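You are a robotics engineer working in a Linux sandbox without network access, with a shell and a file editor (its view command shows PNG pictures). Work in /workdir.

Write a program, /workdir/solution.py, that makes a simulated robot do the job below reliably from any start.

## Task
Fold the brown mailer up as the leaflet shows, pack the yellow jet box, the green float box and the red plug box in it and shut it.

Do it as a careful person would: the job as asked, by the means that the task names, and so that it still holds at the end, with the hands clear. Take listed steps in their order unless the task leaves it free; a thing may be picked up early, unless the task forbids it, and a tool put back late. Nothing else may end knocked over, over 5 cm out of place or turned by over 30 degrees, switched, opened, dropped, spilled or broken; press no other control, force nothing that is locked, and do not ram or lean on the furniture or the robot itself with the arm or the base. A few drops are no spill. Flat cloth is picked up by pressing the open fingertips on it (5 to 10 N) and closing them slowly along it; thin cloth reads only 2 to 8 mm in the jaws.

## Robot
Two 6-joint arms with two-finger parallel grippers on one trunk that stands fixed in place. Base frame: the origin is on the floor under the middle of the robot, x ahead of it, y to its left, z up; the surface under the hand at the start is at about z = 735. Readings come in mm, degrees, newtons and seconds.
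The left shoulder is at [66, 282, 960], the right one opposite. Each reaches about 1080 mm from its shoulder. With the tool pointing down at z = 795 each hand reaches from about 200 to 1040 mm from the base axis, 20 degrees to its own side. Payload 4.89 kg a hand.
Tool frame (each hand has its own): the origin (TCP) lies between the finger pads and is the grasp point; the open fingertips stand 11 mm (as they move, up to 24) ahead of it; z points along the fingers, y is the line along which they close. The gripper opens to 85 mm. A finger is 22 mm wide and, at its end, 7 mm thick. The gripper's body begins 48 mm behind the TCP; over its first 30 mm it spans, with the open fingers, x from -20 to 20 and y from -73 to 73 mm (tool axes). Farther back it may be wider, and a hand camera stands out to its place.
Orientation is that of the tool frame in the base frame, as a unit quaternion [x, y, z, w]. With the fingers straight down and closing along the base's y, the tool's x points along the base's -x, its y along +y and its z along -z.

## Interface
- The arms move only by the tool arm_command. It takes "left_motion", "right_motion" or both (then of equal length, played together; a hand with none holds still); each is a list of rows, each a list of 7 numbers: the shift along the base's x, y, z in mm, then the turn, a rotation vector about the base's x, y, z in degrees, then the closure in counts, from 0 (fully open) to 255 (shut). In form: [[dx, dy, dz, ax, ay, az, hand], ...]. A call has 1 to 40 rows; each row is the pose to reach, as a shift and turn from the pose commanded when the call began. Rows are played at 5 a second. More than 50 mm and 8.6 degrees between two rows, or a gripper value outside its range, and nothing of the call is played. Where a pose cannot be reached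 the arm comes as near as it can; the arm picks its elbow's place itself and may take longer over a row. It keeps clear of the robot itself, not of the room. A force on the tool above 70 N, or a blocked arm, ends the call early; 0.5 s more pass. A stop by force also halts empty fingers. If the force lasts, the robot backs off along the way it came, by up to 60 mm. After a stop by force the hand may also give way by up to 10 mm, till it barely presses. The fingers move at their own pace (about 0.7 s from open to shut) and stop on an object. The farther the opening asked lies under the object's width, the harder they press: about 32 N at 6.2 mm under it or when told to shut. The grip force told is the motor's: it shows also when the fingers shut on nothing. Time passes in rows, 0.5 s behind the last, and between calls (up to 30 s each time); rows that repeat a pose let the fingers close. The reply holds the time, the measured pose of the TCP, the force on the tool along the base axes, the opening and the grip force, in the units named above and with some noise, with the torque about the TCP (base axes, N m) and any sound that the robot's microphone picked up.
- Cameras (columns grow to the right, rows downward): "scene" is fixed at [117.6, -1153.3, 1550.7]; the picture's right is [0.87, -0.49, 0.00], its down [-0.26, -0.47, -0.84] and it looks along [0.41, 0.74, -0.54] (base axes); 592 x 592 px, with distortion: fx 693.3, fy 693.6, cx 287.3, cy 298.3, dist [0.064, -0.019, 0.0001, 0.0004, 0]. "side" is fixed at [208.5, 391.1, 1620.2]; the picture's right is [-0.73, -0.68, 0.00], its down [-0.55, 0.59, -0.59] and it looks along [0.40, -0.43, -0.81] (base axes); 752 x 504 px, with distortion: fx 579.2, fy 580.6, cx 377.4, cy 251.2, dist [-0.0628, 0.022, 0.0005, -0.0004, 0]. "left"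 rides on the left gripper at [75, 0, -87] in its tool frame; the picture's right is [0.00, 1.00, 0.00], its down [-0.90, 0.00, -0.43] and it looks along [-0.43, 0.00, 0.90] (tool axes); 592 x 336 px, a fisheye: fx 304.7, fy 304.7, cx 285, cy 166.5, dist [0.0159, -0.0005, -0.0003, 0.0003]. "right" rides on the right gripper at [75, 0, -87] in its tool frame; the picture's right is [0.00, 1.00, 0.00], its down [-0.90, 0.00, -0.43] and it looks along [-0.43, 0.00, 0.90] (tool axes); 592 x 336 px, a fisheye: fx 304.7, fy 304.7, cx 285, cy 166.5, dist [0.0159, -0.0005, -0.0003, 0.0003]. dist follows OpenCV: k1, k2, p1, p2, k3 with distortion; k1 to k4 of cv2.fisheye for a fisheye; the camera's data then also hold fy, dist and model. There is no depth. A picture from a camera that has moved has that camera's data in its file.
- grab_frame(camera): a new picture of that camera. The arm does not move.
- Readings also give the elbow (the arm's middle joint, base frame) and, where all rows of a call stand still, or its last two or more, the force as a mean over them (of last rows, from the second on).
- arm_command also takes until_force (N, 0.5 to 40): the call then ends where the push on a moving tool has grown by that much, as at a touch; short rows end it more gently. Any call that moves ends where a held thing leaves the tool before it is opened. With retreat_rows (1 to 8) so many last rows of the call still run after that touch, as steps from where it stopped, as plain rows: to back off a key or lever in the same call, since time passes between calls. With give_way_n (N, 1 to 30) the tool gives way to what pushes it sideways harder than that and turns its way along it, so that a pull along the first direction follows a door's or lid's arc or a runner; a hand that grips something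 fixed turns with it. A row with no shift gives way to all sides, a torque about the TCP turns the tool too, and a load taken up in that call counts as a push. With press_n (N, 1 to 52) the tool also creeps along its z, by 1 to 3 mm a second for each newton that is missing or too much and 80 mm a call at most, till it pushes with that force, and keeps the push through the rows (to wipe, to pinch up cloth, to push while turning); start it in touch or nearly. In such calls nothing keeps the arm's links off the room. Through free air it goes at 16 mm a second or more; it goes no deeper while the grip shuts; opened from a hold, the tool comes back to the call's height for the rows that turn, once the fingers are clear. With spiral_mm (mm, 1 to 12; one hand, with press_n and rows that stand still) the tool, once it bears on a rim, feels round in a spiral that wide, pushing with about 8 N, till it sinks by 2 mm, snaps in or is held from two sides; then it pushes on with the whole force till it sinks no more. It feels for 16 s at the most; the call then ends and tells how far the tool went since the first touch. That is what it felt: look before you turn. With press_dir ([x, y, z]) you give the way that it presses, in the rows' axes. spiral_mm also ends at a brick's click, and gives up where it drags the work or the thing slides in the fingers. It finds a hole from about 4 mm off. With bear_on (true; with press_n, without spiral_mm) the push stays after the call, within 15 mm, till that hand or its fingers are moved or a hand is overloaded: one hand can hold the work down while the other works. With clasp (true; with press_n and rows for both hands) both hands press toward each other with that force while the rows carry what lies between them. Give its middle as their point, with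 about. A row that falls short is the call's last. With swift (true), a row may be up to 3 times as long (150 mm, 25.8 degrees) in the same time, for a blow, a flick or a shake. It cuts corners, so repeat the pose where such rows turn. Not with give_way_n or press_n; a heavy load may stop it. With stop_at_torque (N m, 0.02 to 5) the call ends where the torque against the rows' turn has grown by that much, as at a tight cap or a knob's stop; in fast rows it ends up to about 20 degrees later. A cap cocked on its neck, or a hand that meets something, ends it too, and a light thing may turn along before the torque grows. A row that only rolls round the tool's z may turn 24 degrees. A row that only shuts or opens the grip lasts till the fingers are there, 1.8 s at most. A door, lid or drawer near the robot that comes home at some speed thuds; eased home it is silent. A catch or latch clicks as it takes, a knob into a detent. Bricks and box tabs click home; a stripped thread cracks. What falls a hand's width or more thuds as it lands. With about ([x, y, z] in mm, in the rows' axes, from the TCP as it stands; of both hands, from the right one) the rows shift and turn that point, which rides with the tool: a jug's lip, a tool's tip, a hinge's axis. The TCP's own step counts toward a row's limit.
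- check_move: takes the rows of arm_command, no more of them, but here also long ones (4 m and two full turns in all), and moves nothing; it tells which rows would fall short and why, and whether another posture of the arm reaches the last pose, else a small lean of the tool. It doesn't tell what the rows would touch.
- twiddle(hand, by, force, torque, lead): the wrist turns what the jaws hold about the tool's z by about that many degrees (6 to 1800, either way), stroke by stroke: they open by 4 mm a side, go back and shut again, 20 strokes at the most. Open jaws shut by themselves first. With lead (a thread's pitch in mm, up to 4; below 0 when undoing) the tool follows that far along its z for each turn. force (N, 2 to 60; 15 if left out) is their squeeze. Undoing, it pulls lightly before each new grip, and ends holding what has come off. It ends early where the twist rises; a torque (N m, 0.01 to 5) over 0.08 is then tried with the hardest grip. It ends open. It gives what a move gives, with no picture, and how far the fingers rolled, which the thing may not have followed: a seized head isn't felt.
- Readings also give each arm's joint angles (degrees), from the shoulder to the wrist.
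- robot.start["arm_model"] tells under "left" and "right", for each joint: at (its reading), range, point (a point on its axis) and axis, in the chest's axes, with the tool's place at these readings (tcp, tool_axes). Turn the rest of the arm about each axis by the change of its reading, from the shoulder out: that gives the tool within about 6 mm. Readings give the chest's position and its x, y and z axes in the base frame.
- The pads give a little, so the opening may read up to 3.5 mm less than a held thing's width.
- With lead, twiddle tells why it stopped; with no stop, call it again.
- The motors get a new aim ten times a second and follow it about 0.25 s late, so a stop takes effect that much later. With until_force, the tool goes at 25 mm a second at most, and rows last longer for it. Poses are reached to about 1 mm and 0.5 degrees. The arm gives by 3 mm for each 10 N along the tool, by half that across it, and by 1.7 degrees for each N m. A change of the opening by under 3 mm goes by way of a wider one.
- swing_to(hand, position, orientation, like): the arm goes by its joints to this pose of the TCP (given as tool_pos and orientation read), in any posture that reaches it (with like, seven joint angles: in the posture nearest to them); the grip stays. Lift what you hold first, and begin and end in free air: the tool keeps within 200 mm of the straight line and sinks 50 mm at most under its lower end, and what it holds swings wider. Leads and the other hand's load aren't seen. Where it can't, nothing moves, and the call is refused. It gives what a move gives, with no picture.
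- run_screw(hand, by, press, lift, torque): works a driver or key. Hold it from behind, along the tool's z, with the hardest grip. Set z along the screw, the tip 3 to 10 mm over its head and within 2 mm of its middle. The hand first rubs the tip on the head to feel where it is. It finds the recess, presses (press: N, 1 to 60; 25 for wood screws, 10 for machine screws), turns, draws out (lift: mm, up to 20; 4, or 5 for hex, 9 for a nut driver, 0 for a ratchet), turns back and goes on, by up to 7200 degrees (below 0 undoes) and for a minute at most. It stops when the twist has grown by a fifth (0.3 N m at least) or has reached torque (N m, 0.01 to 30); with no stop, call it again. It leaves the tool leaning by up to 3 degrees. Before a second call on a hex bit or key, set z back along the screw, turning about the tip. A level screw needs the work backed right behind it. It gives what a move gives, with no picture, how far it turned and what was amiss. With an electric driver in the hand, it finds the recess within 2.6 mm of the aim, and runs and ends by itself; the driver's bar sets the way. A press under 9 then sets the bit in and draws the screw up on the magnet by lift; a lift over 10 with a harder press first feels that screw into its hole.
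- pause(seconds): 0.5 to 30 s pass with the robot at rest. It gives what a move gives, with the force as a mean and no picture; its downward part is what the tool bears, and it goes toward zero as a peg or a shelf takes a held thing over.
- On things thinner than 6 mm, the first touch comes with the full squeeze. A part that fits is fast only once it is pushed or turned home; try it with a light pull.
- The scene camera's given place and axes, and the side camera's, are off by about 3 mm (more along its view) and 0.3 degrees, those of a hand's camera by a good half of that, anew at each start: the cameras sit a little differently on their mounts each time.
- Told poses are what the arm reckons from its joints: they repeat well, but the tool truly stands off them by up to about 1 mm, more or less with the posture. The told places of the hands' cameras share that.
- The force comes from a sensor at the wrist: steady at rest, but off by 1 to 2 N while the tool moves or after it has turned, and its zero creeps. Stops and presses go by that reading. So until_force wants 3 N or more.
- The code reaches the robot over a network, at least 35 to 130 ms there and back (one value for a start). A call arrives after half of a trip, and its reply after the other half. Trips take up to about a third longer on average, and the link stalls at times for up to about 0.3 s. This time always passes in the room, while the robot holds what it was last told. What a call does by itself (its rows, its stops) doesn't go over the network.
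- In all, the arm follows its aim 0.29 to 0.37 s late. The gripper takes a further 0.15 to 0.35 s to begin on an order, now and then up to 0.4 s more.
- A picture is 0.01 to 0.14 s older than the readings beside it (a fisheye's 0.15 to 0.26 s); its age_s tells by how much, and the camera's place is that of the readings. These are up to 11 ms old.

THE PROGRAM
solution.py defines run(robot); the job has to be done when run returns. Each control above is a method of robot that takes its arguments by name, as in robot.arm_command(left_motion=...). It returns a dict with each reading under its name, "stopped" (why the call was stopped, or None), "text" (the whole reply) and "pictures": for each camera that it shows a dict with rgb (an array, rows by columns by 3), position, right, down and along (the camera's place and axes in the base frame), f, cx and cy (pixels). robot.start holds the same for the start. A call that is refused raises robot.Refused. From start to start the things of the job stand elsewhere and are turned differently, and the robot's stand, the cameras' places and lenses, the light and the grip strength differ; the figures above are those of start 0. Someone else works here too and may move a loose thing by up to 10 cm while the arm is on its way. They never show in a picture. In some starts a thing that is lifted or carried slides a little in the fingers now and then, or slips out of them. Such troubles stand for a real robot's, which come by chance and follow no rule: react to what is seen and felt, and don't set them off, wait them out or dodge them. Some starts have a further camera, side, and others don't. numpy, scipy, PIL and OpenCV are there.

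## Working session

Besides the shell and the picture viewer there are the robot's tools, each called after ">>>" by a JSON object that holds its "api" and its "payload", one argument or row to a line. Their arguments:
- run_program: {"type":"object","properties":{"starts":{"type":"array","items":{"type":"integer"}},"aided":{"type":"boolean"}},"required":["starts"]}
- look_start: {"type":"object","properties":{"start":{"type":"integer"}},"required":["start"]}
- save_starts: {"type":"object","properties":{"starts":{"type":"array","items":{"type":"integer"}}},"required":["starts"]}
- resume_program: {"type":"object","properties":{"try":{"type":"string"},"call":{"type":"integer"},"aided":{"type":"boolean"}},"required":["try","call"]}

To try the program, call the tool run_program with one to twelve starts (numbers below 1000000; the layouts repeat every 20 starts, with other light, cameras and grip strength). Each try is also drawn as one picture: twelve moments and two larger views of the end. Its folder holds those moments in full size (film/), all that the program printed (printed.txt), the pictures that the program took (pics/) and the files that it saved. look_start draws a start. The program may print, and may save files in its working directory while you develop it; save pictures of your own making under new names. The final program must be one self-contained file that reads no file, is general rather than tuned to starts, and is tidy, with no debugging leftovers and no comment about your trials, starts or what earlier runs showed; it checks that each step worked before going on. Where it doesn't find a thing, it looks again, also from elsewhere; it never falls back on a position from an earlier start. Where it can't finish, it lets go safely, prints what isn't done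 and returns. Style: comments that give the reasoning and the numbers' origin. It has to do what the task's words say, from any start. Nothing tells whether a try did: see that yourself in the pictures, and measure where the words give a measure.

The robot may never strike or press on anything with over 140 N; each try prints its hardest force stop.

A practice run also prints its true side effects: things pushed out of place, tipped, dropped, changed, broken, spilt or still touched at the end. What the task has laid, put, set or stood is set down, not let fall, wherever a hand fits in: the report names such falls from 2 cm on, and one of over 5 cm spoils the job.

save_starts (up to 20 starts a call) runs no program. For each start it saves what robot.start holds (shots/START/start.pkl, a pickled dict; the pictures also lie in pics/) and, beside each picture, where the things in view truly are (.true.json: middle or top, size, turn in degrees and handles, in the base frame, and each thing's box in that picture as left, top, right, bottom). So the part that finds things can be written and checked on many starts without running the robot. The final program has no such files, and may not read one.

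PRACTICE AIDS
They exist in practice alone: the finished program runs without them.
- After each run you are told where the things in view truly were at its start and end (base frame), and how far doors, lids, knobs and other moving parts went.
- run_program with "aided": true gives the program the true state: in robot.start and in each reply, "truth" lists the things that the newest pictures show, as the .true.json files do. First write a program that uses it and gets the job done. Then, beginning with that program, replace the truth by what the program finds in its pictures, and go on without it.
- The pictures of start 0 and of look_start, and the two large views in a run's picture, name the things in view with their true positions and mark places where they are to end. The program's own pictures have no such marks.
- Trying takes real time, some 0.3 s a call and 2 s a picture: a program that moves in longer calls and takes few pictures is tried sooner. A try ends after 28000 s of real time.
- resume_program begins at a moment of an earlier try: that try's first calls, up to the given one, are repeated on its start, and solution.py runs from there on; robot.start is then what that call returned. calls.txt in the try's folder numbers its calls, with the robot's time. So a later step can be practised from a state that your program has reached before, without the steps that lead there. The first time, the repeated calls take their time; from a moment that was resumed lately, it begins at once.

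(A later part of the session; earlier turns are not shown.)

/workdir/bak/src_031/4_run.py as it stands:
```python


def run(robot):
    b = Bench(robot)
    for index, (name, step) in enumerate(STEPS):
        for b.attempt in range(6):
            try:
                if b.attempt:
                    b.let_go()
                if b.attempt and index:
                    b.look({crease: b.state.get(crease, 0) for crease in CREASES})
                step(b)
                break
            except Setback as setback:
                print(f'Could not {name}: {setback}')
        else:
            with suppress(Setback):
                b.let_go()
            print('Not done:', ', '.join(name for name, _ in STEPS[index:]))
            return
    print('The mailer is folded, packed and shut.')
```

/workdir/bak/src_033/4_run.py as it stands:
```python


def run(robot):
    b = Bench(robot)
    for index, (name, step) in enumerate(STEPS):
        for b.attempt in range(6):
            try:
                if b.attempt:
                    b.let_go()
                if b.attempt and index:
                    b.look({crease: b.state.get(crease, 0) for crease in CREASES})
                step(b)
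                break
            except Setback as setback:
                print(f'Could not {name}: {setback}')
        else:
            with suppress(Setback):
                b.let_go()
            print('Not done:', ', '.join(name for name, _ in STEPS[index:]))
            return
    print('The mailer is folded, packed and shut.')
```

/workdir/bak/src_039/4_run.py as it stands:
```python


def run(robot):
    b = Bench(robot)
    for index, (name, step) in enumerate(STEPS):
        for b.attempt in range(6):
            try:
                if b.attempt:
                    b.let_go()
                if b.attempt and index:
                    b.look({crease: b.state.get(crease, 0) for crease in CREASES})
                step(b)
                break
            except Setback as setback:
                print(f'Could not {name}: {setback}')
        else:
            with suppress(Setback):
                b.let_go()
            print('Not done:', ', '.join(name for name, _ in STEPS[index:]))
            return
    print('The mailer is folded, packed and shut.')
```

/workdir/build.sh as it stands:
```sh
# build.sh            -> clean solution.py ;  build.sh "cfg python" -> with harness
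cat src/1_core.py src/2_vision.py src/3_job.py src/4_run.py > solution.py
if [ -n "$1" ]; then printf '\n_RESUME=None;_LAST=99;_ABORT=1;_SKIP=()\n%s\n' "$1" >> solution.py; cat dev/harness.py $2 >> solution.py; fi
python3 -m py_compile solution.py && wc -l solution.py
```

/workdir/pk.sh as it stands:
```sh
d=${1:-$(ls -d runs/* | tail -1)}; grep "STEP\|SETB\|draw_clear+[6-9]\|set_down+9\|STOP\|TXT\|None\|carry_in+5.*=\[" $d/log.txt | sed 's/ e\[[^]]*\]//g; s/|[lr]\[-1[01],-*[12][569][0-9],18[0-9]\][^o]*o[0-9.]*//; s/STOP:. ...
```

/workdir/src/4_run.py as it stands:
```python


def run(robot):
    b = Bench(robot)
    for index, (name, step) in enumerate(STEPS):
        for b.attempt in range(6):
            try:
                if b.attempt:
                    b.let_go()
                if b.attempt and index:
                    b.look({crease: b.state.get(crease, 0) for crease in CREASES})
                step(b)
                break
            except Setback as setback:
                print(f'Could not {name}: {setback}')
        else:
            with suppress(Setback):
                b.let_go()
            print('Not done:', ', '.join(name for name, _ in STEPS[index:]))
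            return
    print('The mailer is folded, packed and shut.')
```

>>> {"api": "resume_program", "payload": {
  "try": "033_start28",
  "call": 173,
  "aided": true
}}

```text
start 28: the program ran to its end; ended at 605 s after 152 calls; force stops 0; side effects: jet kit box was dropped, not set down; yellow jet box was let fall 7 cm into its place; picture: runs/042_start28/film.png
truly, at the start (base frame, mm): brown mailer middle [613.0, -106.0, 736.0], turned -86.0 degrees; yellow jet box middle [626.0, 184.0, 743.0], turned -65.0 degrees; brown mailer inside top [616.0, -106.0, 738.0], turned -86.0 degrees; green float box middle [832.0, 306.0, 747.0], turned 103.0 degrees; red plug box middle [571.0, -452.0, 746.0], turned 82.0 degrees; brown mailer right inner wall middle [625.0, -298.0, 736.0], turned to 0.0 degrees (shut 90.0, open 0.0); brown mailer right wall top middle [623.0, -263.0, 736.0], turned to 0.0 degrees (shut 90.0, open 0.0); brown mailer right outer wall middle [620.0, -227.0, 736.0], turned to -0.0 degrees (shut 90.0, open 0.0); brown mailer right front ear middle [535.0, -221.0, 736.0], turned to -0.0 degrees (shut 90.0, open 0.0); brown mailer right back ear middle [705.0, -209.0, 736.0], turned to 0.0 degrees (shut 90.0, open 0.0); brown mailer front wall middle [527.0, -112.0, 736.0], turned to 0.0 degrees (shut 90.0, open 0.0); mailer leaflet middle [854.0, -480.0, 868.0], turned -93.0 degrees; brown mailer right lid wing middle [790.0, -196.0, 736.0], turned to 0.0 degrees (shut 90.0, open 0.0); brown mailer back wall middle [699.0, -101.0, 736.0], turned to -0.0 degrees (shut 90.0, open 0.0); brown mailer left inner wall middle [600.0, 85.0, 736.0], turned to 0.0 degrees (shut 90.0, open 0.0); brown mailer left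 wall top middle [602.0, 50.0, 736.0], turned to 0.0 degrees (shut 90.0, open 0.0)
truly, at the end (base frame, mm): brown mailer middle [572.0, -43.0, 736.0], turned -90.0 degrees; yellow jet box middle [568.0, 8.0, 746.0], turned 5.0 degrees; brown mailer inside top [576.0, -43.0, 738.0], turned -90.0 degrees; green float box middle [575.0, -32.0, 759.0], turned -175.0 degrees; red plug box middle [567.0, -83.0, 749.0], turned 0.0 degrees; brown mailer left wall top middle [572.0, 42.0, 801.0], turned to 92.2 degrees (shut 90.0, open 0.0); brown mailer right wall top middle [571.0, -128.0, 802.0], turned to 90.1 degrees (shut 90.0, open 0.0); brown mailer left outer wall middle [572.0, 46.0, 769.0], turned to 89.6 degrees (shut 90.0, open 0.0); brown mailer left lid wing middle [573.0, 34.0, 775.0], turned to 89.2 degrees (shut 90.0, open 0.0); brown mailer right outer wall middle [571.0, -131.0, 769.0], turned to 89.6 degrees (shut 90.0, open 0.0); brown mailer left inner wall middle [572.0, 38.0, 769.0], turned to 87.2 degrees (shut 90.0, open 0.0); brown mailer right lid wing middle [572.0, -120.0, 775.0], turned to 90.0 degrees (shut 90.0, open 0.0); brown mailer right inner wall middle [571.0, -124.0, 770.0], turned to 89.3 degrees (shut 90.0, open 0.0); brown mailer lid middle [572.0, -43.0, 799.0], turned to 91.3 degrees (shut 90.0, open 0.0); brown mailer front wall middle [517.0, -43.0, 769.0], turned to 89.2 degrees (shut 90.0, open 0.0); brown mailer tuck flap middle [520.0, -43.0, 768.0], turned to 88.3 degrees (shut 90.0, open 0.0)
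truly, parts that move: brown mailer right inner wall turns from 90 (shut) to 0 (open) degrees: 0 at the start, 0 to 89.3 on the way, 89.3 at the end; brown mailer right wall top turns from 90 (shut) to 0 (open) degrees: 0 at the start, 0 to 90.7 on the way, 90.1 at the end; brown mailer right outer wall turns from 90 (shut) to 0 (open) degrees: -0 at the start, -0 to 89.6 on the way, 89.6 at the end; brown mailer right front ear turns from 90 (shut) to 0 (open) degrees: -0 at the start, -0 to 89.5 on the way, 89.5 at the end; brown mailer right back ear turns from 90 (shut) to 0 (open) degrees: 0 at the start, 0 to 89.5 on the way, 89.5 at the end; brown mailer front wall turns from 90 (shut) to 0 (open) degrees: 0 at the start, 0 to 89.8 on the way, 89.2 at the end; brown mailer right lid wing turns from 90 (shut) to 0 (open) degrees: 0 at the start, 0 to 159.2 on the way, 90 at the end; brown mailer back wall turns from 90 (shut) to 0 (open) degrees: -0 at the start, -0 to 91.2 on the way, 91.2 at the end
Could not pack the red plug box: DROPPED
Could not pack the yellow jet box: DROPPED
The mailer is folded, packed and shut.
```

```bash
cd /workdir && sh pk.sh | head -34
```

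```text
STEP 9 pack the red plug box try 0 call 173
184 carry_in+5 t=368 |r[-5,-85,89] F[0,-2,0] o36.8 red=[565,-134,814,1,0]
SETBACK pack the red plug box DROPPED
STEP 9 pack the red plug box try 1 call 195
206 draw_clear+6 t=396  |r[-1,-103,85] F[0,0,0] o0.0 STOP:the force on the y=-42 red=[565,-82,749,0,180]
207 draw_clear+8 t=400 |r[-2,-179,84] F[0,1,0] o0.0 
208 draw_clear+9 t=401 |r[-2,-180,174] F[0,0,0] o0.0 
STEP 10 pack the yellow jet box try 0 call 223
234 carry_in+5 t=432 |l[-5,52,85] F[0,0,-1] o60.0 yel=[566,10,746,6,0]
SETBACK pack the yellow jet box DROPPED
STEP 10 pack the yellow jet box try 1 call 245
STEP 11 pack the green float box try 0 call 257
268 set_down+6 t=480 |l[3,17,25] F[0,-1,1] o48.8  STOP:he force on the  gre=[574,-23,767,-180,0]
269 set_down+9 t=482 |l[3,17,25] F[0,-1,0] o57.6 gre=[574,-29,760,-178,25]
STEP 12 fold the right wing try 0 call 274
STEP 13 fold the left wing try 0 call 285
STEP 14 fold the tuck try 0 call 296
STEP 15 shut the lid try 0 call 307
308 hold_ridge+3 t=572 |l[-6,93,61] F[2,3,3] o55.2 |r[-12,-195,185] F[0,-2,0] o84.8 STOP:the held thing l x=571 y=-43 yel=[566,9,746,6,0] gre=[574,-31,760,-174,25] red=[566,-82,749,0,180]
```

```bash
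cd /workdir && cp -r src bak/src_043
sh build.sh "_ABORT=4"
```

```text
1322 solution.py
```

>>> {"api": "run_program", "payload": {
  "starts": [40,42,34,39,21,25,27,29,36,38],
  "aided": true
}}

```text
start 40: the program ran to its end; ended at 620 s after 302 calls; force stops 0; side effects: none; picture: runs/043_start40/film.png
truly, at the start (base frame, mm): brown mailer middle [636.0, -62.0, 736.0], turned -79.0 degrees; yellow jet box middle [610.0, 318.0, 743.0], turned 139.0 degrees; brown mailer inside top [640.0, -62.0, 738.0], turned -79.0 degrees; green float box middle [765.0, 219.0, 747.0], turned -18.0 degrees; red plug box middle [721.0, -391.0, 746.0], turned 62.0 degrees; brown mailer right inner wall middle [671.0, -251.0, 736.0], turned to 0.0 degrees (shut 90.0, open 0.0); brown mailer right wall top middle [664.0, -217.0, 736.0], turned to 0.0 degrees (shut 90.0, open 0.0); brown mailer right outer wall middle [658.0, -181.0, 736.0], turned to -0.0 degrees (shut 90.0, open 0.0); brown mailer right front ear middle [572.0, -185.0, 736.0], turned to -0.0 degrees (shut 90.0, open 0.0); brown mailer right back ear middle [739.0, -154.0, 736.0], turned to 0.0 degrees (shut 90.0, open 0.0); brown mailer front wall middle [551.0, -78.0, 736.0], turned to 0.0 degrees (shut 90.0, open 0.0); mailer leaflet middle [903.0, -438.0, 868.0], turned -84.0 degrees; brown mailer right lid wing middle [823.0, -130.0, 736.0], turned to 0.0 degrees (shut 90.0, open 0.0); brown mailer left inner wall middle [601.0, 127.0, 736.0], turned to 0.0 degrees (shut 90.0, open 0.0); brown mailer back wall middle [721.0, -46.0, 736.0], turned to -0.0 degrees (shut 90.0, open 0.0); brown mailer left wall top middle [607.0, 92.0, 736.0], turned to 0.0 degrees (shut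 90.0, open 0.0)
truly, at the end (base frame, mm): brown mailer middle [609.0, 90.0, 736.0], turned -85.0 degrees; yellow jet box middle [611.0, 107.0, 746.0], turned -175.0 degrees; brown mailer inside top [613.0, 90.0, 738.0], turned -85.0 degrees; green float box middle [611.0, 108.0, 767.0], turned 5.0 degrees; red plug box middle [614.0, 61.0, 749.0], turned 5.0 degrees; brown mailer right wall top middle [617.0, 5.0, 801.0], turned to 92.8 degrees (shut 90.0, open 0.0); brown mailer left wall top middle [602.0, 174.0, 801.0], turned to 93.7 degrees (shut 90.0, open 0.0); brown mailer right outer wall middle [617.0, 1.0, 769.0], turned to 89.6 degrees (shut 90.0, open 0.0); brown mailer left outer wall middle [602.0, 178.0, 769.0], turned to 89.6 degrees (shut 90.0, open 0.0); brown mailer right lid wing middle [620.0, 13.0, 775.0], turned to 90.3 degrees (shut 90.0, open 0.0); brown mailer left lid wing middle [606.0, 167.0, 775.0], turned to 89.9 degrees (shut 90.0, open 0.0); brown mailer right front ear middle [587.0, 2.0, 768.0], turned to 89.5 degrees (shut 90.0, open 0.0); brown mailer right inner wall middle [617.0, 9.0, 769.0], turned to 86.6 degrees (shut 90.0, open 0.0); brown mailer left front ear middle [572.0, 172.0, 768.0], turned to 89.5 degrees (shut 90.0, open 0.0); brown mailer left inner wall middle [602.0, 171.0, 769.0], turned to 85.7 degrees (shut 90.0, open 0.0); brown mailer right back ear middle [647.0, 8.0, 768.0], turned to 89.5 degrees (shut 90.0, open 0.0)
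truly, parts that move: brown mailer right inner wall turns from 90 (shut) to 0 (open) degrees: 0 at the start, 0 to 109.5 on the way, 86.6 at the end; brown mailer right wall top turns from 90 (shut) to 0 (open) degrees: 0 at the start, -0.8 to 94.6 on the way, 92.8 at the end; brown mailer right outer wall turns from 90 (shut) to 0 (open) degrees: -0 at the start, -0 to 90.4 on the way, 89.6 at the end; brown mailer right front ear turns from 90 (shut) to 0 (open) degrees: -0 at the start, -69.4 to 160.6 on the way, 89.5 at the end; brown mailer right back ear turns from 90 (shut) to 0 (open) degrees: 0 at the start, -73.5 to 153.3 on the way, 89.5 at the end; brown mailer front wall turns from 90 (shut) to 0 (open) degrees: 0 at the start, 0 to 160.6 on the way, 89.7 at the end; brown mailer right lid wing turns from 90 (shut) to 0 (open) degrees: 0 at the start, 0 to 159.6 on the way, 90.3 at the end; brown mailer left inner wall turns from 90 (shut) to 0 (open) degrees: 0 at the start, 0 to 103 on the way, 85.7 at the end
The mailer is folded, packed and shut.

start 42: the program ran to its end; ended at 603 s after 289 calls; force stops 0; side effects: none; picture: runs/043_start42/film.png
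truly, at the start (base frame, mm): brown mailer middle [700.0, 43.0, 736.0], turned -98.0 degrees; yellow jet box middle [862.0, 292.0, 743.0], turned 70.0 degrees; brown mailer inside top [704.0, 43.0, 738.0], turned -98.0 degrees; green float box middle [699.0, 459.0, 747.0], turned -29.0 degrees; red plug box middle [716.0, -252.0, 746.0], turned 12.0 degrees; brown mailer right inner wall middle [674.0, -147.0, 736.0], turned to 0.0 degrees (shut 90.0, open 0.0); brown mailer left front ear middle [631.0, 162.0, 736.0], turned to -0.0 degrees (shut 90.0, open 0.0); brown mailer right front ear middle [601.0, -53.0, 736.0], turned to -0.0 degrees (shut 90.0, open 0.0); brown mailer right wall top middle [679.0, -112.0, 736.0], turned to 0.0 degrees (shut 90.0, open 0.0); brown mailer left inner wall middle [726.0, 233.0, 736.0], turned to 0.0 degrees (shut 90.0, open 0.0); brown mailer right outer wall middle [684.0, -77.0, 736.0], turned to -0.0 degrees (shut 90.0, open 0.0); brown mailer left wall top middle [722.0, 198.0, 736.0], turned to 0.0 degrees (shut 90.0, open 0.0); brown mailer left outer wall middle [717.0, 163.0, 736.0], turned to -0.0 degrees (shut 90.0, open 0.0); brown mailer right back ear middle [770.0, -76.0, 736.0], turned to 0.0 degrees (shut 90.0, open 0.0); brown mailer front wall middle [615.0, 55.0, 736.0], turned to 0.0 degrees (shut 90.0, open 0.0); brown mailer left back ear middle [799.0, 139.0, 736.0], turned to 0.0 degrees (shut 90.0, open 0.0)
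truly, at the end (base frame, mm): brown mailer middle [656.0, 117.0, 736.0], turned -88.0 degrees; yellow jet box middle [658.0, 135.0, 746.0], turned 1.0 degrees; red plug box middle [657.0, 88.0, 749.0], turned 2.0 degrees; brown mailer left wall top middle [653.0, 202.0, 801.0], turned to 92.2 degrees (shut 90.0, open 0.0); brown mailer right wall top middle [658.0, 32.0, 802.0], turned to 87.9 degrees (shut 90.0, open 0.0); brown mailer left outer wall middle [653.0, 206.0, 769.0], turned to 89.6 degrees (shut 90.0, open 0.0); brown mailer right outer wall middle [658.0, 29.0, 769.0], turned to 89.6 degrees (shut 90.0, open 0.0); brown mailer left lid wing middle [655.0, 194.0, 775.0], turned to 90.0 degrees (shut 90.0, open 0.0); brown mailer right lid wing middle [659.0, 41.0, 775.0], turned to 90.4 degrees (shut 90.0, open 0.0); brown mailer left inner wall middle [653.0, 199.0, 769.0], turned to 87.2 degrees (shut 90.0, open 0.0); brown mailer right inner wall middle [658.0, 36.0, 770.0], turned to 91.5 degrees (shut 90.0, open 0.0); brown mailer right front ear middle [628.0, 31.0, 768.0], turned to 89.5 degrees (shut 90.0, open 0.0); brown mailer left back ear middle [683.0, 203.0, 767.0], turned to 89.5 degrees (shut 90.0, open 0.0); brown mailer right back ear middle [688.0, 33.0, 767.0], turned to 89.5 degrees (shut 90.0, open 0.0); brown mailer lid middle [656.0, 117.0, 799.0], turned to 91.3 degrees (shut 90.0, open 0.0); brown mailer front wall middle [601.0, 116.0, 769.0], turned to 89.2 degrees (shut 90.0, open 0.0)
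truly, parts that move: brown mailer right inner wall turns from 90 (shut) to 0 (open) degrees: 0 at the start, 0 to 132.8 on the way, 91.5 at the end; brown mailer left front ear turns from 90 (shut) to 0 (open) degrees: -0 at the start, -69.3 to 161 on the way, 89.5 at the end; brown mailer right front ear turns from 90 (shut) to 0 (open) degrees: -0 at the start, -69.3 to 159 on the way, 89.5 at the end; brown mailer right wall top turns from 90 (shut) to 0 (open) degrees: 0 at the start, -0.7 to 89.1 on the way, 87.9 at the end; brown mailer left inner wall turns from 90 (shut) to 0 (open) degrees: 0 at the start, 0 to 109.4 on the way, 87.2 at the end; brown mailer right outer wall turns from 90 (shut) to 0 (open) degrees: -0 at the start, -0 to 90.4 on the way, 89.6 at the end; brown mailer left wall top turns from 90 (shut) to 0 (open) degrees: 0 at the start, -0.9 to 92.6 on the way, 92.2 at the end; brown mailer left outer wall turns from 90 (shut) to 0 (open) degrees: -0 at the start, -0 to 90.4 on the way, 89.6 at the end
The mailer is folded, packed and shut.

start 34: the program ran to its end; ended at 512 s after 246 calls; force stops 0; side effects: none; picture: runs/043_start34/film.png
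truly, at the start (base frame, mm): brown mailer middle [510.0, 83.0, 736.0], turned -90.0 degrees; yellow jet box middle [510.0, 402.0, 743.0], turned -81.0 degrees; brown mailer inside top [514.0, 83.0, 738.0], turned -90.0 degrees; green float box middle [678.0, 319.0, 747.0], turned -146.0 degrees; red plug box middle [494.0, -287.0, 746.0], turned -45.0 degrees; brown mailer right inner wall middle [510.0, -109.0, 736.0], turned to 0.0 degrees (shut 90.0, open 0.0); brown mailer right wall top middle [510.0, -74.0, 736.0], turned to 0.0 degrees (shut 90.0, open 0.0); brown mailer right outer wall middle [510.0, -38.0, 736.0], turned to -0.0 degrees (shut 90.0, open 0.0); brown mailer right back ear middle [595.0, -25.0, 736.0], turned to 0.0 degrees (shut 90.0, open 0.0); brown mailer right front ear middle [425.0, -26.0, 736.0], turned to -0.0 degrees (shut 90.0, open 0.0); brown mailer right lid wing middle [682.0, -17.0, 736.0], turned to 0.0 degrees (shut 90.0, open 0.0); brown mailer back wall middle [597.0, 83.0, 736.0], turned to -0.0 degrees (shut 90.0, open 0.0); brown mailer front wall middle [424.0, 83.0, 736.0], turned to -0.0 degrees (shut 90.0, open 0.0); brown mailer lid middle [681.0, 84.0, 736.0], turned to -0.0 degrees (shut 90.0, open 0.0); mailer leaflet middle [747.0, -348.0, 868.0], turned -91.0 degrees; brown mailer left inner wall middle [509.0, 275.0, 736.0], turned to 0.0 degrees (shut 90.0, open 0.0)
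truly, at the end (base frame, mm): brown mailer middle [515.0, 86.0, 736.0], turned -90.0 degrees; yellow jet box middle [517.0, 102.0, 746.0], turned -1.0 degrees; brown mailer inside top [519.0, 86.0, 738.0], turned -90.0 degrees; green float box middle [517.0, 102.0, 767.0], turned 180.0 degrees; red plug box middle [518.0, 55.0, 749.0], turned 0.0 degrees; brown mailer left wall top middle [516.0, 171.0, 801.0], turned to 93.2 degrees (shut 90.0, open 0.0); brown mailer right wall top middle [515.0, 1.0, 801.0], turned to 93.1 degrees (shut 90.0, open 0.0); brown mailer left outer wall middle [516.0, 174.0, 769.0], turned to 89.6 degrees (shut 90.0, open 0.0); brown mailer left lid wing middle [518.0, 163.0, 775.0], turned to 90.7 degrees (shut 90.0, open 0.0); brown mailer right outer wall middle [515.0, -3.0, 769.0], turned to 89.6 degrees (shut 90.0, open 0.0); brown mailer left front ear middle [486.0, 171.0, 768.0], turned to 89.5 degrees (shut 90.0, open 0.0); brown mailer left inner wall middle [516.0, 167.0, 769.0], turned to 86.2 degrees (shut 90.0, open 0.0); brown mailer right lid wing middle [518.0, 9.0, 775.0], turned to 90.7 degrees (shut 90.0, open 0.0); brown mailer left back ear middle [546.0, 171.0, 768.0], turned to 89.5 degrees (shut 90.0, open 0.0); brown mailer right front ear middle [485.0, 1.0, 768.0], turned to 89.5 degrees (shut 90.0, open 0.0); brown mailer right inner wall middle [515.0, 5.0, 769.0], turned to 86.3 degrees (shut 90.0, open 0.0)
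truly, parts that move: brown mailer right inner wall turns from 90 (shut) to 0 (open) degrees: 0 at the start, 0 to 101.8 on the way, 86.3 at the end; brown mailer right wall top turns from 90 (shut) to 0 (open) degrees: 0 at the start, -0.8 to 97.4 on the way, 93.1 at the end; brown mailer right outer wall turns from 90 (shut) to 0 (open) degrees: -0 at the start, -0 to 90.4 on the way, 89.6 at the end; brown mailer right back ear turns from 90 (shut) to 0 (open) degrees: 0 at the start, -74.4 to 155.8 on the way, 89.5 at the end; brown mailer right front ear turns from 90 (shut) to 0 (open) degrees: -0 at the start, -70.7 to 158.2 on the way, 89.5 at the end; brown mailer right lid wing turns from 90 (shut) to 0 (open) degrees: 0 at the start, 0 to 160.5 on the way, 90.7 at the end; brown mailer back wall turns from 90 (shut) to 0 (open) degrees: -0 at the start, -0 to 161.7 on the way, 89.9 at the end; brown mailer front wall turns from 90 (shut) to 0 (open) degrees: -0 at the start, -0 to 160.8 on the way, 90 at the end
The mailer is folded, packed and shut.

start 39: the program ran to its end; ended at 622 s after 301 calls; force stops 0; side effects: none; picture: runs/043_start39/film.png
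truly, at the start (base frame, mm): brown mailer middle [644.0, -54.0, 736.0], turned -87.0 degrees; yellow jet box middle [722.0, 229.0, 743.0], turned 161.0 degrees; brown mailer inside top [648.0, -53.0, 738.0], turned -87.0 degrees; green float box middle [859.0, 139.0, 747.0], turned 47.0 degrees; red plug box middle [689.0, -352.0, 746.0], turned 159.0 degrees; brown mailer right inner wall middle [653.0, -245.0, 736.0], turned to 0.0 degrees (shut 90.0, open 0.0); brown mailer left inner wall middle [634.0, 138.0, 736.0], turned to 0.0 degrees (shut 90.0, open 0.0); brown mailer right wall top middle [652.0, -210.0, 736.0], turned to 0.0 degrees (shut 90.0, open 0.0); brown mailer left wall top middle [636.0, 103.0, 736.0], turned to 0.0 degrees (shut 90.0, open 0.0); brown mailer right outer wall middle [650.0, -174.0, 736.0], turned to -0.0 degrees (shut 90.0, open 0.0); brown mailer right back ear middle [734.0, -158.0, 736.0], turned to 0.0 degrees (shut 90.0, open 0.0); brown mailer left front ear middle [553.0, 51.0, 736.0], turned to -0.0 degrees (shut 90.0, open 0.0); brown mailer left outer wall middle [637.0, 67.0, 736.0], turned to -0.0 degrees (shut 90.0, open 0.0); brown mailer right front ear middle [564.0, -167.0, 736.0], turned to -0.0 degrees (shut 90.0, open 0.0); brown mailer right lid wing middle [820.0, -146.0, 736.0], turned to 0.0 degrees (shut 90.0, open 0.0); brown mailer left back ear middle [723.0, 59.0, 736.0], turned to 0.0 degrees (shut 90.0, open 0.0)
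truly, at the end (base frame, mm): brown mailer middle [612.0, 94.0, 736.0], turned -88.0 degrees; yellow jet box middle [614.0, 112.0, 746.0], turned -180.0 degrees; brown mailer inside top [616.0, 94.0, 738.0], turned -88.0 degrees; green float box middle [614.0, 112.0, 767.0], turned 1.0 degrees; red plug box middle [618.0, 65.0, 749.0], turned -178.0 degrees; brown mailer left wall top middle [609.0, 179.0, 801.0], turned to 92.4 degrees (shut 90.0, open 0.0); brown mailer right wall top middle [615.0, 9.0, 801.0], turned to 92.3 degrees (shut 90.0, open 0.0); brown mailer left outer wall middle [609.0, 183.0, 769.0], turned to 89.6 degrees (shut 90.0, open 0.0); brown mailer left lid wing middle [611.0, 171.0, 775.0], turned to 89.3 degrees (shut 90.0, open 0.0); brown mailer right outer wall middle [615.0, 6.0, 769.0], turned to 89.6 degrees (shut 90.0, open 0.0); brown mailer left front ear middle [579.0, 178.0, 768.0], turned to 89.5 degrees (shut 90.0, open 0.0); brown mailer left inner wall middle [609.0, 176.0, 769.0], turned to 86.9 degrees (shut 90.0, open 0.0); brown mailer right lid wing middle [616.0, 18.0, 775.0], turned to 91.0 degrees (shut 90.0, open 0.0); brown mailer right front ear middle [584.0, 8.0, 768.0], turned to 89.5 degrees (shut 90.0, open 0.0); brown mailer right inner wall middle [615.0, 13.0, 769.0], turned to 87.1 degrees (shut 90.0, open 0.0); brown mailer left back ear middle [639.0, 180.0, 767.0], turned to 89.5 degrees (shut 90.0, open 0.0)
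truly, parts that move: brown mailer right inner wall turns from 90 (shut) to 0 (open) degrees: 0 at the start, 0 to 133.8 on the way, 87.1 at the end; brown mailer left inner wall turns from 90 (shut) to 0 (open) degrees: 0 at the start, 0 to 135.8 on the way, 86.9 at the end; brown mailer right wall top turns from 90 (shut) to 0 (open) degrees: 0 at the start, -0.9 to 92.8 on the way, 92.3 at the end; brown mailer left wall top turns from 90 (shut) to 0 (open) degrees: 0 at the start, -0.9 to 92.8 on the way, 92.4 at the end; brown mailer right outer wall turns from 90 (shut) to 0 (open) degrees: -0 at the start, -0 to 90.5 on the way, 89.6 at the end; brown mailer right back ear turns from 90 (shut) to 0 (open) degrees: 0 at the start, -73.7 to 155.7 on the way, 89.5 at the end; brown mailer left front ear turns from 90 (shut) to 0 (open) degrees: -0 at the start, -70.8 to 158.7 on the way, 89.5 at the end; brown mailer left outer wall turns from 90 (shut) to 0 (open) degrees: -0 at the start, -0 to 90.4 on the way, 89.6 at the end
The mailer is folded, packed and shut.

start 21: the program ran to its end; ended at 616 s after 303 calls; force stops 0; side effects: none; picture: runs/043_start21/film.png
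truly, at the start (base frame, mm): brown mailer middle [734.0, 43.0, 736.0], turned -101.0 degrees; yellow jet box middle [776.0, 414.0, 743.0], turned 51.0 degrees; brown mailer inside top [738.0, 42.0, 738.0], turned -101.0 degrees; green float box middle [585.0, 206.0, 747.0], turned 27.0 degrees; red plug box middle [745.0, -287.0, 746.0], turned 130.0 degrees; brown mailer left front ear middle [672.0, 166.0, 736.0], turned to -0.0 degrees (shut 90.0, open 0.0); brown mailer left inner wall middle [771.0, 231.0, 736.0], turned to 0.0 degrees (shut 90.0, open 0.0); brown mailer right inner wall middle [697.0, -146.0, 736.0], turned to 0.0 degrees (shut 90.0, open 0.0); brown mailer left wall top middle [764.0, 197.0, 736.0], turned to 0.0 degrees (shut 90.0, open 0.0); brown mailer right front ear middle [630.0, -47.0, 736.0], turned to -0.0 degrees (shut 90.0, open 0.0); brown mailer right wall top middle [704.0, -111.0, 736.0], turned to 0.0 degrees (shut 90.0, open 0.0); brown mailer front wall middle [649.0, 60.0, 736.0], turned to 0.0 degrees (shut 90.0, open 0.0); brown mailer left outer wall middle [757.0, 162.0, 736.0], turned to -0.0 degrees (shut 90.0, open 0.0); brown mailer right outer wall middle [711.0, -76.0, 736.0], turned to -0.0 degrees (shut 90.0, open 0.0); brown mailer right back ear middle [797.0, -80.0, 736.0], turned to 0.0 degrees (shut 90.0, open 0.0); brown mailer left back ear middle [839.0, 133.0, 736.0], turned to 0.0 degrees (shut 90.0, open 0.0)
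truly, at the end (base frame, mm): brown mailer middle [608.0, 94.0, 736.0], turned -89.0 degrees; yellow jet box middle [610.0, 112.0, 746.0], turned 2.0 degrees; brown mailer inside top [612.0, 94.0, 738.0], turned -89.0 degrees; green float box middle [610.0, 111.0, 767.0], turned 1.0 degrees; red plug box middle [611.0, 68.0, 749.0], turned -178.0 degrees; brown mailer right wall top middle [610.0, 9.0, 802.0], turned to 90.3 degrees (shut 90.0, open 0.0); brown mailer left wall top middle [606.0, 179.0, 801.0], turned to 92.1 degrees (shut 90.0, open 0.0); brown mailer right outer wall middle [610.0, 6.0, 769.0], turned to 89.6 degrees (shut 90.0, open 0.0); brown mailer left outer wall middle [605.0, 183.0, 769.0], turned to 89.6 degrees (shut 90.0, open 0.0); brown mailer right lid wing middle [613.0, 18.0, 775.0], turned to 91.0 degrees (shut 90.0, open 0.0); brown mailer left lid wing middle [609.0, 171.0, 775.0], turned to 91.0 degrees (shut 90.0, open 0.0); brown mailer right inner wall middle [610.0, 13.0, 770.0], turned to 89.1 degrees (shut 90.0, open 0.0); brown mailer right front ear middle [580.0, 8.0, 768.0], turned to 89.5 degrees (shut 90.0, open 0.0); brown mailer left front ear middle [575.0, 179.0, 768.0], turned to 89.5 degrees (shut 90.0, open 0.0); brown mailer left inner wall middle [606.0, 176.0, 769.0], turned to 87.3 degrees (shut 90.0, open 0.0); brown mailer left back ear middle [636.0, 180.0, 768.0], turned to 89.5 degrees (shut 90.0, open 0.0)
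truly, parts that move: brown mailer left front ear turns from 90 (shut) to 0 (open) degrees: -0 at the start, -68.9 to 160.8 on the way, 89.5 at the end; brown mailer left inner wall turns from 90 (shut) to 0 (open) degrees: 0 at the start, 0 to 131.3 on the way, 87.3 at the end; brown mailer right inner wall turns from 90 (shut) to 0 (open) degrees: 0 at the start, 0 to 127.3 on the way, 89.1 at the end; brown mailer left wall top turns from 90 (shut) to 0 (open) degrees: 0 at the start, -0.8 to 92.9 on the way, 92.1 at the end; brown mailer right front ear turns from 90 (shut) to 0 (open) degrees: -0 at the start, -68.9 to 159.6 on the way, 89.5 at the end; brown mailer right wall top turns from 90 (shut) to 0 (open) degrees: 0 at the start, -0.8 to 90.6 on the way, 90.3 at the end; brown mailer front wall turns from 90 (shut) to 0 (open) degrees: 0 at the start, 0 to 160.3 on the way, 89.8 at the end; brown mailer left outer wall turns from 90 (shut) to 0 (open) degrees: -0 at the start, -0 to 90.4 on the way, 89.6 at the end
The mailer is folded, packed and shut.

start 25: the program ran to its end; ended at 650 s after 322 calls; force stops 0; side effects: none; picture: runs/043_start25/film.png
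truly, at the start (base frame, mm): brown mailer middle [621.0, 161.0, 736.0], turned -134.0 degrees; yellow jet box middle [486.0, 317.0, 743.0], turned -45.0 degrees; brown mailer inside top [624.0, 158.0, 738.0], turned -134.0 degrees; green float box middle [640.0, 396.0, 747.0], turned -118.0 degrees; red plug box middle [552.0, -269.0, 746.0], turned 122.0 degrees; brown mailer right back ear middle [606.0, 23.0, 736.0], turned to 0.0 degrees (shut 90.0, open 0.0); brown mailer left front ear middle [637.0, 298.0, 736.0], turned to -0.0 degrees (shut 90.0, open 0.0); brown mailer right inner wall middle [487.0, 23.0, 736.0], turned to 0.0 degrees (shut 90.0, open 0.0); brown mailer right lid wing middle [673.0, -32.0, 736.0], turned to 0.0 degrees (shut 90.0, open 0.0); brown mailer right wall top middle [511.0, 49.0, 736.0], turned to 0.0 degrees (shut 90.0, open 0.0); brown mailer front wall middle [560.0, 221.0, 736.0], turned to 0.0 degrees (shut 90.0, open 0.0); brown mailer right outer wall middle [537.0, 74.0, 736.0], turned to -0.0 degrees (shut 90.0, open 0.0); brown mailer back wall middle [683.0, 100.0, 736.0], turned to -0.0 degrees (shut 90.0, open 0.0); brown mailer right front ear middle [484.0, 143.0, 736.0], turned to -0.0 degrees (shut 90.0, open 0.0); brown mailer lid middle [744.0, 40.0, 736.0], turned to -0.0 degrees (shut 90.0, open 0.0); brown mailer left outer wall middle [706.0, 247.0, 736.0], turned to -0.0 degrees (shut 90.0, open 0.0)
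truly, at the end (base frame, mm): brown mailer middle [475.0, 95.0, 736.0], turned -91.0 degrees; yellow jet box middle [478.0, 114.0, 746.0], turned -2.0 degrees; brown mailer inside top [479.0, 95.0, 738.0], turned -91.0 degrees; green float box middle [478.0, 113.0, 767.0], turned 178.0 degrees; red plug box middle [477.0, 61.0, 749.0], turned 177.0 degrees; brown mailer right wall top middle [473.0, 10.0, 801.0], turned to 90.8 degrees (shut 90.0, open 0.0); brown mailer left wall top middle [477.0, 180.0, 801.0], turned to 92.6 degrees (shut 90.0, open 0.0); brown mailer right outer wall middle [473.0, 7.0, 769.0], turned to 89.6 degrees (shut 90.0, open 0.0); brown mailer left outer wall middle [477.0, 184.0, 769.0], turned to 89.6 degrees (shut 90.0, open 0.0); brown mailer right lid wing middle [474.0, 19.0, 775.0], turned to 90.8 degrees (shut 90.0, open 0.0); brown mailer left lid wing middle [478.0, 172.0, 775.0], turned to 89.9 degrees (shut 90.0, open 0.0); brown mailer right front ear middle [442.0, 11.0, 768.0], turned to 89.5 degrees (shut 90.0, open 0.0); brown mailer right inner wall middle [473.0, 14.0, 769.0], turned to 88.6 degrees (shut 90.0, open 0.0); brown mailer left front ear middle [447.0, 181.0, 768.0], turned to 89.5 degrees (shut 90.0, open 0.0); brown mailer left inner wall middle [477.0, 177.0, 769.0], turned to 86.8 degrees (shut 90.0, open 0.0); brown mailer right back ear middle [502.0, 9.0, 767.0], turned to 89.5 degrees (shut 90.0, open 0.0)
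truly, parts that move: brown mailer right back ear turns from 90 (shut) to 0 (open) degrees: 0 at the start, -74.9 to 155.7 on the way, 89.5 at the end; brown mailer left front ear turns from 90 (shut) to 0 (open) degrees: -0 at the start, -72.5 to 160.9 on the way, 89.5 at the end; brown mailer right inner wall turns from 90 (shut) to 0 (open) degrees: 0 at the start, 0 to 136.4 on the way, 88.6 at the end; brown mailer right lid wing turns from 90 (shut) to 0 (open) degrees: 0 at the start, 0 to 160.5 on the way, 90.8 at the end; brown mailer right wall top turns from 90 (shut) to 0 (open) degrees: 0 at the start, -0.9 to 92.8 on the way, 90.8 at the end; brown mailer front wall turns from 90 (shut) to 0 (open) degrees: 0 at the start, 0 to 161.4 on the way, 89.2 at the end; brown mailer right outer wall turns from 90 (shut) to 0 (open) degrees: -0 at the start, -0.1 to 90.4 on the way, 89.6 at the end; brown mailer back wall turns from 90 (shut) to 0 (open) degrees: -0 at the start, -0 to 161.8 on the way, 91.2 at the end
The mailer is folded, packed and shut.

start 27: the program ran to its end; ended at 739 s after 360 calls; force stops 0; side effects: none; picture: runs/043_start27/film.png
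truly, at the start (base frame, mm): brown mailer middle [640.0, -17.0, 736.0], turned 141.0 degrees; yellow jet box middle [795.0, 95.0, 743.0], turned -68.0 degrees; brown mailer inside top [638.0, -20.0, 738.0], turned 141.0 degrees; green float box middle [558.0, 214.0, 747.0], turned -176.0 degrees; red plug box middle [554.0, -410.0, 746.0], turned -62.0 degrees; mailer leaflet middle [833.0, -444.0, 868.0], turned -88.0 degrees; brown mailer left lid wing middle [611.0, -214.0, 736.0], turned to 0.0 degrees (shut 90.0, open 0.0); brown mailer right front ear middle [609.0, 117.0, 736.0], turned to -0.0 degrees (shut 90.0, open 0.0); brown mailer left back ear middle [671.0, -152.0, 736.0], turned to 0.0 degrees (shut 90.0, open 0.0); brown mailer left inner wall middle [790.0, -138.0, 736.0], turned to 0.0 degrees (shut 90.0, open 0.0); brown mailer front wall middle [694.0, 50.0, 736.0], turned to 0.0 degrees (shut 90.0, open 0.0); brown mailer left wall top middle [762.0, -116.0, 736.0], turned to 0.0 degrees (shut 90.0, open 0.0); brown mailer tuck flap middle [482.0, -214.0, 736.0], turned to -0.0 degrees (shut 90.0, open 0.0); brown mailer lid middle [533.0, -151.0, 736.0], turned to -0.0 degrees (shut 90.0, open 0.0); brown mailer left outer wall middle [734.0, -93.0, 736.0], turned to -0.0 degrees (shut 90.0, open 0.0); brown mailer right wall top middle [518.0, 81.0, 736.0], turned to 0.0 degrees (shut 90.0, open 0.0)
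truly, at the end (base frame, mm): brown mailer middle [521.0, -5.0, 736.0], turned -94.0 degrees; yellow jet box middle [525.0, 12.0, 746.0], turned -4.0 degrees; brown mailer inside top [525.0, -6.0, 738.0], turned -94.0 degrees; green float box middle [525.0, 12.0, 767.0], turned 176.0 degrees; red plug box middle [521.0, -32.0, 749.0], turned -4.0 degrees; brown mailer left wall top middle [526.0, 80.0, 801.0], turned to 93.0 degrees (shut 90.0, open 0.0); brown mailer right wall top middle [515.0, -91.0, 801.0], turned to 92.7 degrees (shut 90.0, open 0.0); brown mailer left outer wall middle [526.0, 83.0, 769.0], turned to 89.6 degrees (shut 90.0, open 0.0); brown mailer right outer wall middle [515.0, -94.0, 769.0], turned to 89.6 degrees (shut 90.0, open 0.0); brown mailer left lid wing middle [527.0, 71.0, 775.0], turned to 90.6 degrees (shut 90.0, open 0.0); brown mailer right lid wing middle [517.0, -82.0, 775.0], turned to 90.4 degrees (shut 90.0, open 0.0); brown mailer left front ear middle [496.0, 81.0, 768.0], turned to 89.5 degrees (shut 90.0, open 0.0); brown mailer left inner wall middle [526.0, 76.0, 769.0], turned to 86.4 degrees (shut 90.0, open 0.0); brown mailer right front ear middle [485.0, -88.0, 768.0], turned to 89.5 degrees (shut 90.0, open 0.0); brown mailer right inner wall middle [515.0, -87.0, 769.0], turned to 86.7 degrees (shut 90.0, open 0.0); brown mailer left back ear middle [555.0, 78.0, 767.0], turned to 89.5 degrees (shut 90.0, open 0.0)
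truly, parts that move: brown mailer left lid wing turns from 90 (shut) to 0 (open) degrees: 0 at the start, 0 to 160.2 on the way, 90.6 at the end; brown mailer right front ear turns from 90 (shut) to 0 (open) degrees: -0 at the start, -72.1 to 161.7 on the way, 89.5 at the end; brown mailer left back ear turns from 90 (shut) to 0 (open) degrees: 0 at the start, -73.2 to 156.6 on the way, 89.5 at the end; brown mailer left inner wall turns from 90 (shut) to 0 (open) degrees: 0 at the start, 0 to 136.1 on the way, 86.4 at the end; brown mailer front wall turns from 90 (shut) to 0 (open) degrees: 0 at the start, 0 to 161.2 on the way, 89.2 at the end; brown mailer left wall top turns from 90 (shut) to 0 (open) degrees: 0 at the start, 0 to 93.2 on the way, 93 at the end; brown mailer tuck flap turns from 90 (shut) to 0 (open) degrees: -0 at the start, -10.1 to 120.3 on the way, 88.4 at the end; brown mailer lid turns from 90 (shut) to 0 (open) degrees: -0 at the start, -44.6 to 91.2 on the way, 91.2 at the end
The mailer is folded, packed and shut.

start 29: the program ran to its end; ended at 820 s after 416 calls; force stops 0; side effects: none; picture: runs/043_start29/film.png
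truly, at the start (base frame, mm): brown mailer middle [748.0, 52.0, 736.0], turned 130.0 degrees; yellow jet box middle [554.0, 302.0, 743.0], turned 82.0 degrees; brown mailer inside top [745.0, 50.0, 738.0], turned 130.0 degrees; green float box middle [672.0, 425.0, 747.0], turned -128.0 degrees; red plug box middle [562.0, -338.0, 746.0], turned 147.0 degrees; brown mailer tuck flap middle [553.0, -109.0, 736.0], turned to -0.0 degrees (shut 90.0, open 0.0); brown mailer lid middle [616.0, -57.0, 736.0], turned to -0.0 degrees (shut 90.0, open 0.0); brown mailer left lid wing middle [680.0, -135.0, 736.0], turned to 0.0 degrees (shut 90.0, open 0.0); brown mailer right lid wing middle [551.0, 21.0, 736.0], turned to 0.0 degrees (shut 90.0, open 0.0); brown mailer right inner wall middle [625.0, 200.0, 736.0], turned to 0.0 degrees (shut 90.0, open 0.0); brown mailer right wall top middle [648.0, 173.0, 736.0], turned to 0.0 degrees (shut 90.0, open 0.0); brown mailer right front ear middle [744.0, 190.0, 736.0], turned to -0.0 degrees (shut 90.0, open 0.0); brown mailer back wall middle [681.0, -3.0, 736.0], turned to -0.0 degrees (shut 90.0, open 0.0); brown mailer right outer wall middle [671.0, 146.0, 736.0], turned to -0.0 degrees (shut 90.0, open 0.0); brown mailer left back ear middle [752.0, -86.0, 736.0], turned to 0.0 degrees (shut 90.0, open 0.0); brown mailer right back ear middle [613.0, 82.0, 736.0], turned to 0.0 degrees (shut 90.0, open 0.0)
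truly, at the end (base frame, mm): brown mailer middle [570.0, 46.0, 736.0], turned -91.0 degrees; yellow jet box middle [574.0, 64.0, 746.0], turned -1.0 degrees; brown mailer inside top [574.0, 46.0, 738.0], turned -91.0 degrees; green float box middle [573.0, 64.0, 767.0], turned 179.0 degrees; red plug box middle [573.0, 13.0, 749.0], turned 178.0 degrees; brown mailer left wall top middle [572.0, 131.0, 801.0], turned to 92.9 degrees (shut 90.0, open 0.0); brown mailer right wall top middle [568.0, -39.0, 801.0], turned to 92.8 degrees (shut 90.0, open 0.0); brown mailer left outer wall middle [572.0, 135.0, 769.0], turned to 89.6 degrees (shut 90.0, open 0.0); brown mailer left lid wing middle [574.0, 123.0, 775.0], turned to 90.4 degrees (shut 90.0, open 0.0); brown mailer right outer wall middle [568.0, -42.0, 769.0], turned to 89.6 degrees (shut 90.0, open 0.0); brown mailer left front ear middle [541.0, 132.0, 768.0], turned to 89.5 degrees (shut 90.0, open 0.0); brown mailer right lid wing middle [570.0, -31.0, 775.0], turned to 90.1 degrees (shut 90.0, open 0.0); brown mailer left inner wall middle [571.0, 127.0, 769.0], turned to 86.4 degrees (shut 90.0, open 0.0); brown mailer right inner wall middle [568.0, -35.0, 769.0], turned to 86.6 degrees (shut 90.0, open 0.0); brown mailer right front ear middle [538.0, -38.0, 768.0], turned to 89.5 degrees (shut 90.0, open 0.0); brown mailer left back ear middle [601.0, 131.0, 767.0], turned to 89.5 degrees (shut 90.0, open 0.0)
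truly, parts that move: brown mailer tuck flap turns from 90 (shut) to 0 (open) degrees: -0 at the start, -9.7 to 120.8 on the way, 87.3 at the end; brown mailer lid turns from 90 (shut) to 0 (open) degrees: -0 at the start, -44.6 to 92.2 on the way, 92.2 at the end; brown mailer left lid wing turns from 90 (shut) to 0 (open) degrees: 0 at the start, 0 to 160 on the way, 90.4 at the end; brown mailer right lid wing turns from 90 (shut) to 0 (open) degrees: 0 at the start, 0 to 159.4 on the way, 90.1 at the end; brown mailer right inner wall turns from 90 (shut) to 0 (open) degrees: 0 at the start, 0 to 109.5 on the way, 86.6 at the end; brown mailer right wall top turns from 90 (shut) to 0 (open) degrees: 0 at the start, -0.9 to 94.5 on the way, 92.8 at the end; brown mailer right front ear turns from 90 (shut) to 0 (open) degrees: -0 at the start, -71.7 to 159.3 on the way, 89.5 at the end; brown mailer back wall turns from 90 (shut) to 0 (open) degrees: -0 at the start, -0 to 161.4 on the way, 90.3 at the end
Could not pack the yellow jet box: stopped in row 14 (left hand): the held thing left the tool; the commanded pose is now the measured one
Could not pack the yellow jet box: stopped in row 13 (left hand): the held thing left the tool; the commanded pose is now the measured one
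The mailer is folded, packed and shut.

start 36: the program ran to its end; ended at 571 s after 287 calls; force stops 0; side effects: none; picture: runs/043_start36/film.png
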